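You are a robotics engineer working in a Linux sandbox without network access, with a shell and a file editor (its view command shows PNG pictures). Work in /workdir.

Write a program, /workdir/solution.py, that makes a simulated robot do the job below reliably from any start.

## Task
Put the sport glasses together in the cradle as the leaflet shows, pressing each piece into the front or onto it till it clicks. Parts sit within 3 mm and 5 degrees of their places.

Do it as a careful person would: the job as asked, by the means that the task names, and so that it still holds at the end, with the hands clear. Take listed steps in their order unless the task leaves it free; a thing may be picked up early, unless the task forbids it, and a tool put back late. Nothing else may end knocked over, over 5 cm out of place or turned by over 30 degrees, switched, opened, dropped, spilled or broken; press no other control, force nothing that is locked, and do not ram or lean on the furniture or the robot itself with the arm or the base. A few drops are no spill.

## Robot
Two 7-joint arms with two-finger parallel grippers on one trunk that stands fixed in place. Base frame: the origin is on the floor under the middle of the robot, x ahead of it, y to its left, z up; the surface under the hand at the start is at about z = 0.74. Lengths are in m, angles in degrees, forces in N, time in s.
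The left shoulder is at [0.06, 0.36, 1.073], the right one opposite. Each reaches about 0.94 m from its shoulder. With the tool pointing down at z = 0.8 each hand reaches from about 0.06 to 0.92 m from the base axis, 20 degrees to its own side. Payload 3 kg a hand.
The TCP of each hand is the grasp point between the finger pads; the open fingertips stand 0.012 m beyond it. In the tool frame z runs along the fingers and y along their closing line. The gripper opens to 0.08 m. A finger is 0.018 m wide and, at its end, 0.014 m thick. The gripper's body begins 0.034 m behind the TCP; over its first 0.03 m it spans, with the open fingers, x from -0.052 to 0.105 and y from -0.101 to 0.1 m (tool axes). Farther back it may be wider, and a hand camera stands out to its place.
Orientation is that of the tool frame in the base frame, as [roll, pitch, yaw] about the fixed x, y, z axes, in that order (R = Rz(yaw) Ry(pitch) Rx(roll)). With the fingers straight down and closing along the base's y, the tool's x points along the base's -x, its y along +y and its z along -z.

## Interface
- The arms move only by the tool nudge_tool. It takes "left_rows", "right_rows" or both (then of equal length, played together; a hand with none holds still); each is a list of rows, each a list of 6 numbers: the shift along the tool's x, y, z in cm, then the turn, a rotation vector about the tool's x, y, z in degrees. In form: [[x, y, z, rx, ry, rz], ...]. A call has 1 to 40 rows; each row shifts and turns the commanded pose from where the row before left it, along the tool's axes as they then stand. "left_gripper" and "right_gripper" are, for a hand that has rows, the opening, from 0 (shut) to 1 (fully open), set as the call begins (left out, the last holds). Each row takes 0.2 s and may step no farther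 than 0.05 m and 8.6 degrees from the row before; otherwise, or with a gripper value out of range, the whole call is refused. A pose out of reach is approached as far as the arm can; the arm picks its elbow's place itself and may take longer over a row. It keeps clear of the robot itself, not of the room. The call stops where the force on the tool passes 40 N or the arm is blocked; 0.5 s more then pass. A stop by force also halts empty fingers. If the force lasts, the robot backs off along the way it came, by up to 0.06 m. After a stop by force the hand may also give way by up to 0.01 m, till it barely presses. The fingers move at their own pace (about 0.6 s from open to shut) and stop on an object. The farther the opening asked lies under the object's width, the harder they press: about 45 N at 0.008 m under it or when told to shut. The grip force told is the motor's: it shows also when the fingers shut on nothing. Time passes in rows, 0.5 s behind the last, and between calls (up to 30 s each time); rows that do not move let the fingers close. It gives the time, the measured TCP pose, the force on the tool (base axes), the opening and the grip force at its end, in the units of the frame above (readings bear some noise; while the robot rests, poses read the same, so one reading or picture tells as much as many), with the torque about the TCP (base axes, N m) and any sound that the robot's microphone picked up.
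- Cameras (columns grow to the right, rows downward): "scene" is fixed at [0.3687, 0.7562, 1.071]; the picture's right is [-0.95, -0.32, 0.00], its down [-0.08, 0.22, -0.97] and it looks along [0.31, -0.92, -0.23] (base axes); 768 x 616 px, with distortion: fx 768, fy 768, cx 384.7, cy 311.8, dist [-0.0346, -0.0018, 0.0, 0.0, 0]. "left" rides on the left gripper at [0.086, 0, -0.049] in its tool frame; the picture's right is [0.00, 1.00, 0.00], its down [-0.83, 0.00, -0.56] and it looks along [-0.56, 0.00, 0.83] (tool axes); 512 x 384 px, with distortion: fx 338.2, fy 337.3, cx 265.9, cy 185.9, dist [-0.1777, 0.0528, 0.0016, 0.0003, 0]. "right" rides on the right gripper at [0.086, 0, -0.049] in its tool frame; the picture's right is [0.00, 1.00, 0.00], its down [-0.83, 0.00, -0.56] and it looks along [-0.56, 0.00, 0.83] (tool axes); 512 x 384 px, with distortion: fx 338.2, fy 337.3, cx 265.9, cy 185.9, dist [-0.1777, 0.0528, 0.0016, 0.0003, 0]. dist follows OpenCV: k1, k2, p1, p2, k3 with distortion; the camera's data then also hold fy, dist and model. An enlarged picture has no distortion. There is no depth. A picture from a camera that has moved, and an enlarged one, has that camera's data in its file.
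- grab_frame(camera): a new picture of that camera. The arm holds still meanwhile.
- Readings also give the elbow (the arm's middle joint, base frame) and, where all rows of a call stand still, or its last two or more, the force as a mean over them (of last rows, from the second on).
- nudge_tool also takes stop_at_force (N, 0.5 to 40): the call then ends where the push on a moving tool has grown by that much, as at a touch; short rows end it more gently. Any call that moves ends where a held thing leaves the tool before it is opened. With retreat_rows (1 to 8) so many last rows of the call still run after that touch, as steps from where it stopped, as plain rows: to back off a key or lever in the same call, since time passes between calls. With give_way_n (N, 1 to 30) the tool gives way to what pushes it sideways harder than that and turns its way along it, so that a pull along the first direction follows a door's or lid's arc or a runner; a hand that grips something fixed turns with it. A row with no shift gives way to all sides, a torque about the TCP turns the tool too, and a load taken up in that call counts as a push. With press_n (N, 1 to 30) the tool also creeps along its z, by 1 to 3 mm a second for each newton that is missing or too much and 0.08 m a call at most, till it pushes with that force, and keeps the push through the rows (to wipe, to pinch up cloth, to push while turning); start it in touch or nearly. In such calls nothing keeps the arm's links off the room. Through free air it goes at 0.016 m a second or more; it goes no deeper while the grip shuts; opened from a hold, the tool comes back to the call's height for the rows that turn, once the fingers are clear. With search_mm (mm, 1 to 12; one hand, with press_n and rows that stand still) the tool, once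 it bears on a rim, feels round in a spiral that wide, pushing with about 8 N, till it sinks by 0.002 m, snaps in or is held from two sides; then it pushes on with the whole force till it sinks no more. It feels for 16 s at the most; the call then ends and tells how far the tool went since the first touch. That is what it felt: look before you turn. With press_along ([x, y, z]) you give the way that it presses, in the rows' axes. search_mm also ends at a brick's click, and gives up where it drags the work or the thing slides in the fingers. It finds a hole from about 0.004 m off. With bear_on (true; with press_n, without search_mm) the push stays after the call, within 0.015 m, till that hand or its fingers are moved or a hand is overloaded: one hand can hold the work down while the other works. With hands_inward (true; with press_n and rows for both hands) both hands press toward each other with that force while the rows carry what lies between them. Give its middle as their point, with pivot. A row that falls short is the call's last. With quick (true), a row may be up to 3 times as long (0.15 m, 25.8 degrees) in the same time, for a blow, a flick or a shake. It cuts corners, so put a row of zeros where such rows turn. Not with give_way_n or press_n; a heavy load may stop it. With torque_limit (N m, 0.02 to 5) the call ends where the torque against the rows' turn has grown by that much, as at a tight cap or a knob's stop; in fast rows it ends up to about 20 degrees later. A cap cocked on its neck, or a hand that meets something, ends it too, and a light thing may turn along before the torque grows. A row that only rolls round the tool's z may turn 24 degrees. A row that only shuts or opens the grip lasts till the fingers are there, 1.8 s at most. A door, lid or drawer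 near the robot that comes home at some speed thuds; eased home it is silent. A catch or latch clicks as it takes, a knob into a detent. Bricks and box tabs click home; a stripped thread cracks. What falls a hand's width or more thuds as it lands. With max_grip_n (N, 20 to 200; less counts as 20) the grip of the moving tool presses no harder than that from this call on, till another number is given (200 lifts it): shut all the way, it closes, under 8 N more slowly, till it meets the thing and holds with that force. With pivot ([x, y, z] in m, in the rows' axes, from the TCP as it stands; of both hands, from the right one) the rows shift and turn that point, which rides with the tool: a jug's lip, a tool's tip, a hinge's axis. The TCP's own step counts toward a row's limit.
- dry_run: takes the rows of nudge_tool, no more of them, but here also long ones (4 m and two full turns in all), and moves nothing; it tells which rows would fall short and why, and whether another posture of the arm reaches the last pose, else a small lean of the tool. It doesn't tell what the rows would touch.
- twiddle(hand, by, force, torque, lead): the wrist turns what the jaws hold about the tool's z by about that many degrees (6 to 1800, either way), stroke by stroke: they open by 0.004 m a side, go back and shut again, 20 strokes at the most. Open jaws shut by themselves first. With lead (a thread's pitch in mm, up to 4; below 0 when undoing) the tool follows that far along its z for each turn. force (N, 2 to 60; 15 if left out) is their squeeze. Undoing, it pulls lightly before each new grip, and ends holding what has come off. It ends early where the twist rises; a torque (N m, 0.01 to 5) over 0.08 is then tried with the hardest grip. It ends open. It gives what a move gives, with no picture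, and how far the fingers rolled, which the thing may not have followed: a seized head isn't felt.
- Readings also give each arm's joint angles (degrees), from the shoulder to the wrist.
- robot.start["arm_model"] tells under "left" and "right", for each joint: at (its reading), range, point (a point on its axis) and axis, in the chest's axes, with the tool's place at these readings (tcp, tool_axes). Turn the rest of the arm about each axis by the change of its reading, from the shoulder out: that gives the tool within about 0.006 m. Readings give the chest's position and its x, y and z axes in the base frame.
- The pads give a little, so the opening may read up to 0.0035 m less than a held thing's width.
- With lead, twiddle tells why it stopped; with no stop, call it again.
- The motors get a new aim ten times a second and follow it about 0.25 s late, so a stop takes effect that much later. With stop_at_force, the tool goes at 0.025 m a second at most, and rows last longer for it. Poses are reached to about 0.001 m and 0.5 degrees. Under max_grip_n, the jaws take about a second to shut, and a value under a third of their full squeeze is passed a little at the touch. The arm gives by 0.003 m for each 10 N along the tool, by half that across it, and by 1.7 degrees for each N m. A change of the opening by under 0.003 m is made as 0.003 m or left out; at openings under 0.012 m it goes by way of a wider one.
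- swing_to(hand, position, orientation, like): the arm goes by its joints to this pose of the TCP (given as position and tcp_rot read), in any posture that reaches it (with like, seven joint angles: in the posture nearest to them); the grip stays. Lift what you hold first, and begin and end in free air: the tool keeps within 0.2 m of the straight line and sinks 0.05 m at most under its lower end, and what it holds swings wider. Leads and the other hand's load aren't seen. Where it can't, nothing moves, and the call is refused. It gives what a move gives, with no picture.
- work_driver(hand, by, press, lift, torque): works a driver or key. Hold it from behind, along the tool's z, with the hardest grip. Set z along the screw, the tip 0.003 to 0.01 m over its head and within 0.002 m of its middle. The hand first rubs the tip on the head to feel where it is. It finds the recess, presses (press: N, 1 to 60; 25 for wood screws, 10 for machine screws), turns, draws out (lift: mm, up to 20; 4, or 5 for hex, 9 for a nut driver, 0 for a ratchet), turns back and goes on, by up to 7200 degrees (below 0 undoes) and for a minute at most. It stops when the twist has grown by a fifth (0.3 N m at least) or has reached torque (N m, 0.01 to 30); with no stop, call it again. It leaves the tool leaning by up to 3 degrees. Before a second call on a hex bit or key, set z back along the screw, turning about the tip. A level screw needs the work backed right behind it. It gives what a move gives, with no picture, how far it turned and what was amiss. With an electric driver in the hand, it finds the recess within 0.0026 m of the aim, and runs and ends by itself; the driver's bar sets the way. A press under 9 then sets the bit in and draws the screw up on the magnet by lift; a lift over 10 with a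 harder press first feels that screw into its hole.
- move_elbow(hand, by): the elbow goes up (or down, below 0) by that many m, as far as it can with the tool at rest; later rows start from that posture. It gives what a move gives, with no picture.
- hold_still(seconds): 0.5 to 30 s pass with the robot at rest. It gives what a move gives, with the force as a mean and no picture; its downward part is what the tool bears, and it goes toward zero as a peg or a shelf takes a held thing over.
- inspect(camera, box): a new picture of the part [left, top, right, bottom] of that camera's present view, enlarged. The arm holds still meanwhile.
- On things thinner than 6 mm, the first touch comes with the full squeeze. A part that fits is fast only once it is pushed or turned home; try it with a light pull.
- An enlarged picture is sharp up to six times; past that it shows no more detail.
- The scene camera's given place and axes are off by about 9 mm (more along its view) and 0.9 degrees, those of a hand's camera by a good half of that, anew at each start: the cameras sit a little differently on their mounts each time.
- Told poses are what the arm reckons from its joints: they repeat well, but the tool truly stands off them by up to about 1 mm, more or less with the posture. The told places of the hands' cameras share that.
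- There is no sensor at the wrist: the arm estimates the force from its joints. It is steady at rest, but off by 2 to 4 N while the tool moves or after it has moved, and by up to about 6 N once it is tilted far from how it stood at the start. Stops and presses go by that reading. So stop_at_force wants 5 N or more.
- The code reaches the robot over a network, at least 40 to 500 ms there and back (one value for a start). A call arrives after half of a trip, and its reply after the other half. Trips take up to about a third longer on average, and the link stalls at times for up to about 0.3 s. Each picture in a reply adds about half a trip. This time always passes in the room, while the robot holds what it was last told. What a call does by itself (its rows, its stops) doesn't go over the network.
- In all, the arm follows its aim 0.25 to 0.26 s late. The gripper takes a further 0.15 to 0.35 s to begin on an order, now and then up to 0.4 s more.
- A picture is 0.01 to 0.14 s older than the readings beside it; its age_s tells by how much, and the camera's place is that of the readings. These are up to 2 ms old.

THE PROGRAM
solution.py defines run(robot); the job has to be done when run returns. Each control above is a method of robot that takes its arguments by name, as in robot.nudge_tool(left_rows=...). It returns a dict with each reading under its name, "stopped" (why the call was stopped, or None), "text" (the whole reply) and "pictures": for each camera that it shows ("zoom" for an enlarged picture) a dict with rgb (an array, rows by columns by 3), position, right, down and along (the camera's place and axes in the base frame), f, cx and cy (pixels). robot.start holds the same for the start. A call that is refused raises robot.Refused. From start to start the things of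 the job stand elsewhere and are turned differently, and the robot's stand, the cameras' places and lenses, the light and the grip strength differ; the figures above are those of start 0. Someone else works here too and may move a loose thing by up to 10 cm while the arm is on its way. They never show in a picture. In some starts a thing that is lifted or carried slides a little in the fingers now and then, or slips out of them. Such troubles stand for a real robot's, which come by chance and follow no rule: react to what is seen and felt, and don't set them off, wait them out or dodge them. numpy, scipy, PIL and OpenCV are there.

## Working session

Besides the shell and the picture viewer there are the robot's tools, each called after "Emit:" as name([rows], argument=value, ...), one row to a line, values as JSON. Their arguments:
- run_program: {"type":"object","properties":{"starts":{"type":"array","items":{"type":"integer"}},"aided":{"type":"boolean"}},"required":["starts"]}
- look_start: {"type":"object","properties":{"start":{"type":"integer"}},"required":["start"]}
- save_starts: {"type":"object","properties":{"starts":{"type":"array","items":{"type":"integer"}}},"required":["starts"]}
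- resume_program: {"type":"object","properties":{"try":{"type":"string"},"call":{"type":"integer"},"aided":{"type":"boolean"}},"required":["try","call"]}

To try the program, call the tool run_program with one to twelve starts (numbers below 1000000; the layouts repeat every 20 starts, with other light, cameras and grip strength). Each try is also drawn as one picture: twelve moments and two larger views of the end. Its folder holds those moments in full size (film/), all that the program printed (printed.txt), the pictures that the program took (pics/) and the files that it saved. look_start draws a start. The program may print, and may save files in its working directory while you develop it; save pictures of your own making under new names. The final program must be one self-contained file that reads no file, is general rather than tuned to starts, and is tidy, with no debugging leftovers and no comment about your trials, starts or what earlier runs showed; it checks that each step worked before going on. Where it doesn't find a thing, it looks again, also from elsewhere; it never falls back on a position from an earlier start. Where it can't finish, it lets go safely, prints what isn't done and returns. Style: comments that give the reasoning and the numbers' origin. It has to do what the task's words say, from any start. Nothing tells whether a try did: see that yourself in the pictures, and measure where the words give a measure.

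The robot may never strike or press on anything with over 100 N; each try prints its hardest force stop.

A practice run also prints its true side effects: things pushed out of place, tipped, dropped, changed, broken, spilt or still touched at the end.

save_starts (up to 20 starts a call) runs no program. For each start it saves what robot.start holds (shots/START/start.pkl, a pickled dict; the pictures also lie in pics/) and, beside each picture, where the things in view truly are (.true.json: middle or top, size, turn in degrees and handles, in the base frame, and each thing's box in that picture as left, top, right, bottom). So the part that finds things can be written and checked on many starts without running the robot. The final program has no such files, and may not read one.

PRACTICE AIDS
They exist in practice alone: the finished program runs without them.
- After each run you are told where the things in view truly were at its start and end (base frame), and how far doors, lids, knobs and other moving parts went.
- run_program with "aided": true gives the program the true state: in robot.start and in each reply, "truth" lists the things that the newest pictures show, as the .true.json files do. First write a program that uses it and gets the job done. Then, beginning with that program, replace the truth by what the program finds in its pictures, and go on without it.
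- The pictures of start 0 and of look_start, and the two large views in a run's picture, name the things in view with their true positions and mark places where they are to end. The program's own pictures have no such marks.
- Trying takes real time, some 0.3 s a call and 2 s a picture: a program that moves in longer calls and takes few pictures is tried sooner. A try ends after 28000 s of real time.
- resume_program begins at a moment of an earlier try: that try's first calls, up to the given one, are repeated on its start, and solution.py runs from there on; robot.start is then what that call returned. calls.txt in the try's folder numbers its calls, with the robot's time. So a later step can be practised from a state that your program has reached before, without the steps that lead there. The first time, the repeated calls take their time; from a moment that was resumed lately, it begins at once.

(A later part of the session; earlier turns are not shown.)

```bash
cd /workdir && wc -l dev/*.py | tail -60 && cat dev/job.py
```

```text
   306 dev/bench.py
    20 dev/bias.py
    31 dev/cal2.py
    49 dev/cal_off.py
   365 dev/core.py
   263 dev/core_old.py
   104 dev/dbg.py
    13 dev/e1.py
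    43 dev/e10.py
    33 dev/e2.py
    43 dev/e3.py
    38 dev/e4.py
    33 dev/e5.py
    46 dev/e6.py
    40 dev/e7.py
    22 dev/e8.py
    32 dev/e9.py
  1707 dev/final_027.py
    22 dev/g1.py
    18 dev/g2.py
    17 dev/g3.py
    25 dev/g4.py
    15 dev/g5.py
    16 dev/g6.py
    20 dev/g7.py
    11 dev/g8.py
    16 dev/handpic.py
    18 dev/hold_replay.py
    17 dev/holdtest.py
    17 dev/holetest.py
    17 dev/incradle.py
    16 dev/ins.py
   354 dev/job.py
    22 dev/judge27.py
    96 dev/kit.py
    10 dev/mont.py
    24 dev/moved.py
    80 dev/off.py
   154 dev/parts.py
   165 dev/plan.py
    35 dev/randplan.py
    23 dev/rect0.py
    17 dev/replay.py
    16 dev/reshare.py
    46 dev/room.py
    16 dev/settle.py
     9 dev/show.py
    49 dev/simplan.py
    11 dev/slides.py
    35 dev/smoke.py
     4 dev/sub.py
    13 dev/t.py
    25 dev/t_drop.py
    12 dev/t_lens.py
     7 dev/t_off.py
  1724 dev/t_pushcradle_full.py
    11 dev/t_slide.py
    10 dev/tb.py
    16 dev/widths.py
  6720 total


# ---------------------------------------------------------------- the job

# Where to try a piece round its seat: a honeycomb of 1.1 mm, for the chamfers catch from 0.8 mm off.
SPOTS = 1.1 * np.vstack([AROUND, 1.73 * apply(turn(z=30), AROUND[1:]), 2 * AROUND[1:]])
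# How far off a held piece may be for each way of moving in the jaws: across them, along their closing line and
# along the piece's own z, then about these axes.
SINKS, SWINGS, SKIDS = (0.3, 0.5, 1, 1, 0.3, 0.5), (0, 0.3, 0, 1, 4, 0.3), (4, 0.5, 0.3, 1, 0.5, 2)
ANYHOW = (4, 0.5, 4, 1, 8, 2)


class Job(Bench):

    def pick(self, piece, plan):
        """Look at the piece from right over the grip, take it and lift it."""
        arm, planned = plan.arm, piece.lies @ plan.grip
        piece.failed.append(planned)
        self.go(arm, raised(planned, HOVER), plan.opening)
        if not self.check(piece):
            raise Trouble("the %s is not where it was" % piece.name)
        T = piece.lies @ plan.grip
        if not within(planned, T, 2.5, 4):
            piece.failed.pop()
            return False
        # Come down along the pads. Fingertips that are to skim the ground feel for it.
        up = unit((0, 0, 1) - T[:3, 1] * T[2, 1])
        skims = clearance(T @ np.array(fingers(plan.opening)), GROUND)[0]
        beyond = 5.0 * (skims < 1.5)
        aim = arm.creep(T, [shift(*up * height) @ T for height in (24, 12, 4)])
        short = arm.touch(shift(*up * -beyond) @ aim) - beyond
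        piece.sure = False
        if short > 3:
            raise Trouble("the fingers met something over the %s" % piece.name)
        if beyond:
            T = raised(T, short + skims)
            arm.move(raised(arm.aim, 0.4))
        arm.jaws(0, max_grip_n=piece.squeeze)
        x, _, z = (inv(arm.pose()) @ T)[:3, 3]
        # The pads give by up to 3.5 mm, as stated.
        if arm.width() < 0.8 or plan.width and not -3.6 < arm.width() - plan.width < 1.5:
            arm.jaws(plan.opening)
            raise Trouble("the jaws missed the %s" % piece.name)
        hold = shift(x, 0, z) @ inv(plan.grip)
        self.overview = []
        # A piece that jams in its stand would take the board along, from 16 N on.
        if arm.touch(raised(arm.aim, 20), 10, 2) > 2:
            arm.jaws(plan.opening)
            raise Trouble("the %s is stuck" % piece.name)
        self.held, self.hold, self.first_hold, self.misses = piece, hold, hold, 0
        arm.move(raised(arm.aim, HOVER - 20), step=15)
        self.check_grip()
        piece.failed.pop()
        return True

    def check_grip(self):
        if self.arm.width() < 0.8:
            raise Trouble("the %s slipped out" % self.held.name)

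    def check_hold(self, hover):
        """See how the piece's foot sits in the jaws, against the plain board before the cradle. One picture
        can't tell a shift along the line of sight, so the likeliest cause counts unless it fits badly: a temple
        swings about the pads, a lens skids along them, anything else sinks. After a miss another cause has its
        turn. Gives the way to move the tool for each mm that the foot turns out lower."""
        arm, piece = self.arm, self.held
        foot = apply(hover @ self.hold, piece.foot)
        behind = foot - self.sight(hover) * foot[2]
        self.go(arm, shift(y=-70 - behind[1]) @ hover)
        self.check_grip()
        T, high = arm.pose() @ self.hold, piece.foot[2] + (10 if piece.wobble else 40)
        view = arm.picture(apply(T, piece.corners[piece.corners[:, 2] < high]), 18)
        outline = Outline(piece.solids, piece.colour.feature, piece.colour.least, only=lambda p: p[:, 2] < high)
        closing = view.tool[:3, 1]
        across = unit(np.cross(closing, T[:3, 2]))
        pads = pose_of(apply(view.tool, (0, 0, 6)), np.column_stack([across, closing, np.cross(across, closing)]))
        causes = {"temple": (SWINGS, SINKS), "lens": (SKIDS,), "side shield": (SINKS, SWINGS)}.get(piece.name, (SINKS,))
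        starts = [(0.2, ANYHOW, 0)]
        depths = range(-6 if self.misses else 0, 13, 3)     # only a push on the rim can have raised it
        for cause in causes:
            doubt = 0.1 * (cause is not causes[self.misses % len(causes)])
            starts += [(doubt + 0.04 * (by != 0), cause, by) for by in (depths if cause is SINKS else [0])]
        found = [(0.3, T, SINKS)]
        for doubt, cause, by in starts:
            for reach in (2, 4) if by else (2, 5, 12, 20):
                seen, share, _ = fit([view], [outline], T @ shift(z=-by), cause, reach, pads)
                found.append((share - doubt - 0.01 * gap(T, seen)[0], seen, cause))
        _, seen, cause = max(found, key=lambda f: f[0])
        self.hold = inv(view.tool) @ seen
        return np.array([0, 0, 1.0]) if cause is SINKS else self.sight(view.tool)

    def sight(self, T):
        """The way from the held piece's foot to the camera, for each mm of height; upright if it is nearly level."""
        way = unit((T @ self.arm.mount)[:3, 3] - apply(T @ self.hold, self.held.foot))
        return way / way[2] if way[2] > 0.4 else np.array([0, 0, 1.0])

    def release(self, piece):
        arm = self.arm
        piece.lies, self.held = arm.pose() @ self.hold, None
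        arm.jaws(arm.width() + 6.5)
        arm.move(raised(arm.aim, 25), step=9)
        arm.move(raised(arm.aim, HOVER - 25))

    def put_down(self, piece, goal):
        T = goal @ inv(self.hold)
        self.go(self.arm, raised(T, HOVER))
        self.arm.touch(raised(self.arm.creep(T, [raised(T, 32), raised(T, 21)]), -10))
        self.release(piece)
        piece.lies = goal

    def lower(self, piece, T):
        """Bring the held piece's foot down to a touch. Gives the height at which the tool stays over a pose."""
        stops = [raised(T, piece.travel + height) for height in (14, 8, 5, 2.5)]
        self.arm.touch(raised(self.arm.creep(T, stops, apply(self.hold, piece.foot)), -5), 8)
        self.check_grip()
        return self.arm.pose()[2, 3] - T[2, 3]

    def push(self, T):
        """Press straight down toward a pose, and tell whether it clicked. Push fits take up to 25 N, as
        stated; the arm gives by 1 mm for 2 N. A tool that gets well beyond the pose has missed the seat."""
        arm, clicks, floor = self.arm, self.arm.clicks, T[2, 3] - 4.5
        for force in (16, 27, 33):
            if arm.clicks > clicks or arm.pose()[2, 3] < floor:
                break
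            arm.play([raised(arm.aim, arm.pose()[2, 3] - arm.aim[2, 3])])      # the force counts from a slack arm
            arm.touch(raised(arm.aim, floor - force / 2 - arm.aim[2, 3]), force)
        return arm.clicks > clicks

    def feel_in(self, piece, T, upward):
        """Lower the held piece till it enters its seat, and push it home. A tall piece would swing in
        the jaws or tip the glasses if it were rubbed about, so it is lifted and tried at spots all round."""
        arm, clicks, spots = self.arm, self.arm.clicks, list(SPOTS)
        tall = apply(piece.home(), piece.corners)[:, 2].max() > 100
        for _ in range(len(spots) + 2):
            height = self.lower(piece, shift(*spots[0]) @ T)
            if height > piece.travel + 2:
                T = shift(*upward * (height - piece.travel)) @ T      # the foot is lower than it seemed
            elif tall and height > piece.travel - 3:
                spots.append(spots.pop(0))
            else:
                if height > piece.travel - 3:
                    self.rub_in(arm.pose()[2, 3] - 2.2, 4.5, 3.5)
                return arm.clicks > clicks or self.push(T)
            arm.move(raised(arm.aim, 5))
        return False

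    def rub_in(self, depth, spring, widest):
        """Rub the piece on the rim in widening circles till the tool drops under a depth. Aiming too low makes
        the arm a spring, of 2 N for each mm. Each circle ends at the middle, so the loose cradle isn't dragged off."""
        arm, middle, clicks = self.arm, self.arm.aim, self.arm.clicks
        for count, radius in enumerate(np.arange(1.0, widest, 0.35)):
            if arm.pose()[2, 3] < depth or arm.clicks > clicks:
                break
            pressed = raised(middle, arm.pose()[2, 3] - middle[2, 3] - spring)
            circle = [shift(*radius * turn(z=angle + 140 * count)[:3, 0]) @ pressed for angle in range(0, 440, 36)]
            if arm.play([pressed, *circle, pressed])["stopped"]:
                break

    def sight_post(self, piece, hover):
        """Measure the seat on the end of a fitted temple, from two places beside each other. If it
        doesn't stand out from there, measure the front from elsewhere and go by that."""
        stub, views = piece.post.solids[-1], []
        for aside in (-45, 45):
            with suppress(OutOfReach):
                self.arm.move(raised(hover, 15) @ shift(y=aside))
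            views.append(self.without_others(self.arm.picture(apply(piece.post.pose(), stub), 10), piece.post))
        outline = Outline(piece.post.solids[-2:], RED.feature, RED.least, only=lambda p: p[:, 2] > 105)
        T, share, _ = fit(views, [outline], piece.post.pose(), (4, 4, 2, 0, 0, 0), 6, slack=0)
        if share > 0.5:
            return T @ inv(piece.post.pose()) @ piece.home()
        self.find_cradle(piece.mate)
        self.go(self.arm, hover)
        return piece.home()

    def lay_in(self, piece, T):
        """Lower the front or a lens as far as it or the fingers can go, and let go."""
        if self.lower(piece, T) > max(piece.let_go, 0) + 3:
            raise Trouble("the %s did not go in" % piece.name)
        self.release(piece)
        piece.lies = piece.home()

    def hover_shut(self, options):
        """Go with shut fingers over the best of some poses, each with a cost, and give that pose."""
        ranked = [(cost + arm.strain(T) + 5 * (arm is not self.arm), arm, T)
                  for cost, T in options for arm in self.arms]
        for cost, arm, T in sorted(ranked, key=lambda option: option[0])[:40]:
            if cost < np.inf and self.route(arm, raised(T, HOVER), 0):
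                self.go(arm, raised(T, HOVER), 0)
                return T
        raise Trouble("the lens is out of reach")

    def press_lens(self, piece, seen_in_seat):
        """Press on the middle of a lens with the shut fingers."""
        poses = [pose_of(apply(piece.home(), (0, 0, 1)), attitude(yaw, tilt)) @ shift(-FINGER if tilt else 0, 0, -TIP)
                 for yaw in range(0, 360, 30) for tilt in (0, -15)]
        hand, room = np.array([*fingers(0), *HAND]), self.room(piece)
        T = self.hover_shut([(slant(T) / 15, T) for T in poses if clearance(raised(T, 3) @ hand, room)[0] > 0])
        piece.sure = False
        # A loose lens is 2.1 mm too high in its seat. From 3 mm on it lies on the rim, and must not be forced.
        height = self.arm.touch(raised(self.arm.creep(T, [raised(T, 16)]), -5)) - 5
        if height < 2.75 or seen_in_seat:
            self.push(T)
        self.arm.move(raised(T, HOVER), step=15)

    def sight_lens(self, piece):
        """Measure how a lens lies about its seat. It mirrors, so go by its outline alone."""
        views = []
        for _ in range(3):
            views.append(self.without_others(self.look(piece, piece.home()[:3, 3], views), piece))
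        near = [shift(*4 * way) @ raised(piece.home(), 3) @ turn(z=yaw) for way in AROUND for yaw in (-12, 0, 12)]
        T, share, _ = max((fit(views, piece.outlines, T, (3, 3, 3, 15, 15, 8), 5) for T in near), key=lambda f: f[1])
        if share < 0.5:
            raise Trouble("the lens is not at its seat")
        piece.lies = T

    def slide_lens(self, piece):
        """Slide a lens that lies askew over its seat. The flat fingertips bear on its highest part,
        which lifts the other end if that has sunk into the opening."""
        def flat():
            return pose_of((*piece.lies[:2, 3], piece.home()[2, 3]), levelled(piece.lies))

        edge, lies, room, options = apply(piece.lies, piece.corners), flat(), self.room(piece), []
        for x, y, yaw in itertools.product(range(-21, 22, 3), range(-15, 16, 3), range(0, 360, 45)):
            on = pose_of((x, y, 4 + TIP), attitude(yaw))
            under = (np.abs(apply(inv(lies @ on), edge)[:, :2]) < (FINGER - 1, 12)).all(1)
            tips = on @ np.array(fingers(0))
            if under.any() and all(clearance(T @ tips, room)[0] > -0.5 for T in (lies, piece.home())):
                options.append((0.05 * math.hypot(x, y) - 4 * edge[under, 2].max(), lies @ on))
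        T = self.hover_shut(options)
        arm = self.arm
        if not (self.check(piece.mate) and self.check(piece)):
            raise Trouble("the lens is not where it was")
        arm.touch(raised(arm.creep(T, [raised(T, 14)]), -6))
        arm.play([raised(arm.aim, -3)] * 3)
        height, pressed = arm.pose()[2, 3], raised(arm.aim, arm.pose()[2, 3] - arm.aim[2, 3] - 3)
        # The front has 1 mm of play in the cradle, and is dragged along by that much.
        goal = shift(*unit((piece.home() - flat())[:3, 3])) @ piece.home() @ inv(flat()) @ pressed
        arm.play([pressed] + arm.line(pressed, goal, 0.5, 1))
        self.rub_in(height - 0.6, 3, 2)
        arm.move(raised(arm.aim, HOVER), step=15)

    def seat_lens(self, piece):
        """Press a loose lens in; while it doesn't click, see how it lies, set it right and press again."""
        clicks, seen_in_seat = sum(arm.clicks for arm in self.arms), False
        for _ in range(5):
            self.press_lens(piece, seen_in_seat)
            if sum(arm.clicks for arm in self.arms) > clicks:
                piece.fast = piece.sure = True
                return
            self.sight_lens(piece)
            seen_in_seat = within(piece.lies, raised(piece.home(), 2), 1.5, 3)
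            if not seen_in_seat:
                self.slide_lens(piece)
        raise Trouble("the lens did not click")

    def insert(self, piece, plan):
        arm = self.arm
        twin = turn(z=180 * (gap(piece.home(), plan.goal)[1] > 90))

        def tool_for(seat):
            return seat @ twin @ inv(self.hold)

        self.hold = self.first_hold
        upward = self.check_hold(raised(tool_for(piece.home()), HOVER))
        end = raised(tool_for(piece.home()), max(piece.let_go, 0) + 1.5)
        if clearance(arm.boxes(end, arm.width()), self.room())[0] < -1.5:
            raise Trouble("the %s has slid too far in the jaws" % piece.name)
        self.go(arm, raised(tool_for(piece.home()), HOVER))
        self.check_grip()
        if not piece.post and not self.check(piece.mate):
            raise Trouble("the %s is not where it was" % piece.mate.name)
        T = tool_for(self.sight_post(piece, arm.aim) if piece.post else piece.home())
        if piece.mate is self.cradle:
            self.lay_in(piece, T)
            if not self.check(piece, self.look(piece, piece.lies[:3, 3])) or gap(piece.lies, piece.home())[0] > 3:
                raise Trouble("the front does not lie in the cradle")
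        elif piece.let_go > 0:
            self.lay_in(piece, T)
            self.seat_lens(piece)
        elif self.feel_in(piece, T, upward):
            piece.fast = piece.sure = True
            self.release(piece)
        else:
            self.misses += 1
            raise Trouble("the %s did not click" % piece.name)

    def handle(self, piece, to_seat=True):
        """Take a piece to its seat, grip by grip, or just to the front of the board. After a miss a
        piece is put back and gripped anew, unless it can't stand by itself."""
        front, regrip = self.pieces[0], False
        in_cradle = [front] * (piece is not front)
        for _ in range(14):
            try:
                if not self.cradle.sure or in_cradle and not front.sure:
                    self.find_cradle(*in_cradle)
                if not self.held:
                    if not piece.sure:
                        self.find(piece)
                    self.unwind()
                    if piece.let_go > 0 and within(piece.lies, piece.home(), 15, 45):
                        return self.seat_lens(piece)
                    (plan, seats), regrip = plan_step(self, piece, to_seat), False
                    if not self.pick(piece, plan):
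                        continue
                if regrip:
                    self.put_down(piece, piece.lies)
                elif seats:
                    return self.insert(piece, plan)
                else:
                    self.put_down(piece, plan.goal)
                    if not to_seat:
                        return self.find(piece)
            except Trouble as trouble:
                regrip = piece.mate.sure and not piece.wobble
                self.recover(trouble)
                if piece.fast:
                    return
        raise Lost("the %s could not be fitted" % piece.name)

    def assemble(self):
        self.set_up()
        # All loose pieces are found first, for each is in the way of the others.
        for piece in self.pieces:
            if not piece.sure:
                self.find(piece)
        ear_grips = [piece for piece in self.pieces if piece.post]
        for piece in self.pieces:
            # Fitted temples keep the hand, which is 210 mm wide, from what lies near them.
            for ear_grip in ear_grips if piece is ear_grips[0].post else ():
                if any(np.linalg.norm((ear_grip.lies - other.home())[:2, 3]) < 140 for other in ear_grips):
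                    self.handle(ear_grip, to_seat=False)
            self.handle(piece)
        front = self.pieces[0]
        self.find_cradle(front)
        if not within(front.lies, front.home(), 3, 5):
            print("Not done: the glasses do not sit square in the cradle.")

    def leave(self):
        """Put down what is still in the hand, and take the hand away."""
        try:
            if self.held:
                self.put_down(self.held, self.held.lies)
            self.park()
        except (Trouble, self.arm.robot.Refused) as trouble:
            print("The hand is not parked:", trouble)


def run(robot):
    job = Job(robot)
    try:
        job.assemble()
    except Exception as reason:     # whatever went wrong, the hand still has to let go and get clear
        missing = ", ".join(piece.name for piece in job.pieces[1:] if not piece.fast)
        print("Giving up: %s. Not done: %s." % (reason, missing or "the last look at the glasses"))
    job.leave()
```

```bash
cd /workdir && ls runs/033_start216 | head -20; cat runs/033_start216/printed.txt | head -40; grep -n "shield" runs/033_start216/log.txt | cut -c1-220 | head -80
```

```text
calls.txt
film
film.png
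fits.pkl
joints.txt
log.txt
p0003.pkl
p0003.png
p0005.pkl
p0005.png
p0007.pkl
p0007.png
p0009.pkl
p0009.png
p0011.pkl
p0011.png
p0013.pkl
p0013.png
p0018.pkl
p0018.png
Trying again: the side shield did not click
Trying again: the side shield did not click
Trying again: the side shield did not click
Trying again: the side shield did not click
Trying again: the side shield did not click
Trying again: the side shield did not click
Trying again: the side shield did not click
Trying again: the side shield did not click
Trying again: the side shield did not click
Trying again: the side shield did not click
Trying again: the side shield did not click
Trying again: the side shield did not click
Trying again: the side shield did not click
Trying again: the side shield did not click
Giving up: the side shield could not be fitted. Not done: side shield, side shield, temple, temple, ear grip, ear grip.
calls 893 real 2195 llnnbb------
869:> handle side shield #662
870:PLAN #662 side shield l [142.  16.  34.   0. -10.   0.] -> [-70.  -1.  48.  -0. -10.   0.] G [ 0.   0.5 32. ] w 2.9 14.9 True dry 1 2.0s
871:> pick side shield #663
873:> check side shield #665
894:SLID side shield 9.4
895:> insert side shield #674
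896:> check_hold side shield #674
925:> feel_in side shield #680
938:> rub_in side shield #691
948:> push side shield #699
957:<! insert Trouble('the side shield did not click')
958:> recover side shield #705
962:> insert side shield #707
963:> check_hold side shield #707
1004:> feel_in side shield #713
1011:> push side shield #718
1020:<! insert Trouble('the side shield did not click')
1021:> recover side shield #724
1025:> insert side shield #726
1026:> check_hold side shield #726
1067:> feel_in side shield #732
1074:> push side shield #737
1077:<! insert Trouble('the side shield did not click')
1078:> recover side shield #737
1082:> insert side shield #739
1083:> check_hold side shield #739
1124:> feel_in side shield #745
1131:> push side shield #750
1134:<! insert Trouble('the side shield did not click')
1135:> recover side shield #750
1139:> insert side shield #752
1140:> check_hold side shield #752
1181:> feel_in side shield #758
1188:> push side shield #763
1191:<! insert Trouble('the side shield did not click')
1192:> recover side shield #763
1196:> insert side shield #765
1197:> check_hold side shield #765
1238:> feel_in side shield #771
1245:> push side shield #776
1248:<! insert Trouble('the side shield did not click')
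1249:> recover side shield #776
1253:> insert side shield #778
1254:> check_hold side shield #778
1295:> feel_in side shield #784
1302:> push side shield #789
1305:<! insert Trouble('the side shield did not click')
1306:> recover side shield #789
1310:> insert side shield #791
1311:> check_hold side shield #791
1352:> feel_in side shield #797
1359:> push side shield #802
1362:<! insert Trouble('the side shield did not click')
1363:> recover side shield #802
1367:> insert side shield #804
1368:> check_hold side shield #804
1409:> feel_in side shield #810
1416:> push side shield #815
1419:<! insert Trouble('the side shield did not click')
1420:> recover side shield #815
1424:> insert side shield #817
1425:> check_hold side shield #817
1466:> feel_in side shield #823
1473:> push side shield #828
1476:<! insert Trouble('the side shield did not click')
1477:> recover side shield #828
1481:> insert side shield #830
1482:> check_hold side shield #830
1523:> feel_in side shield #836
1530:> push side shield #841
1533:<! insert Trouble('the side shield did not click')
1534:> recover side shield #841
1538:> insert side shield #843
1539:> check_hold side shield #843
1580:> feel_in side shield #849
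1587:> push side shield #854
1590:<! insert Trouble('the side shield did not click')
1591:> recover side shield #854
1595:> insert side shield #856
1596:> check_hold side shield #856
```

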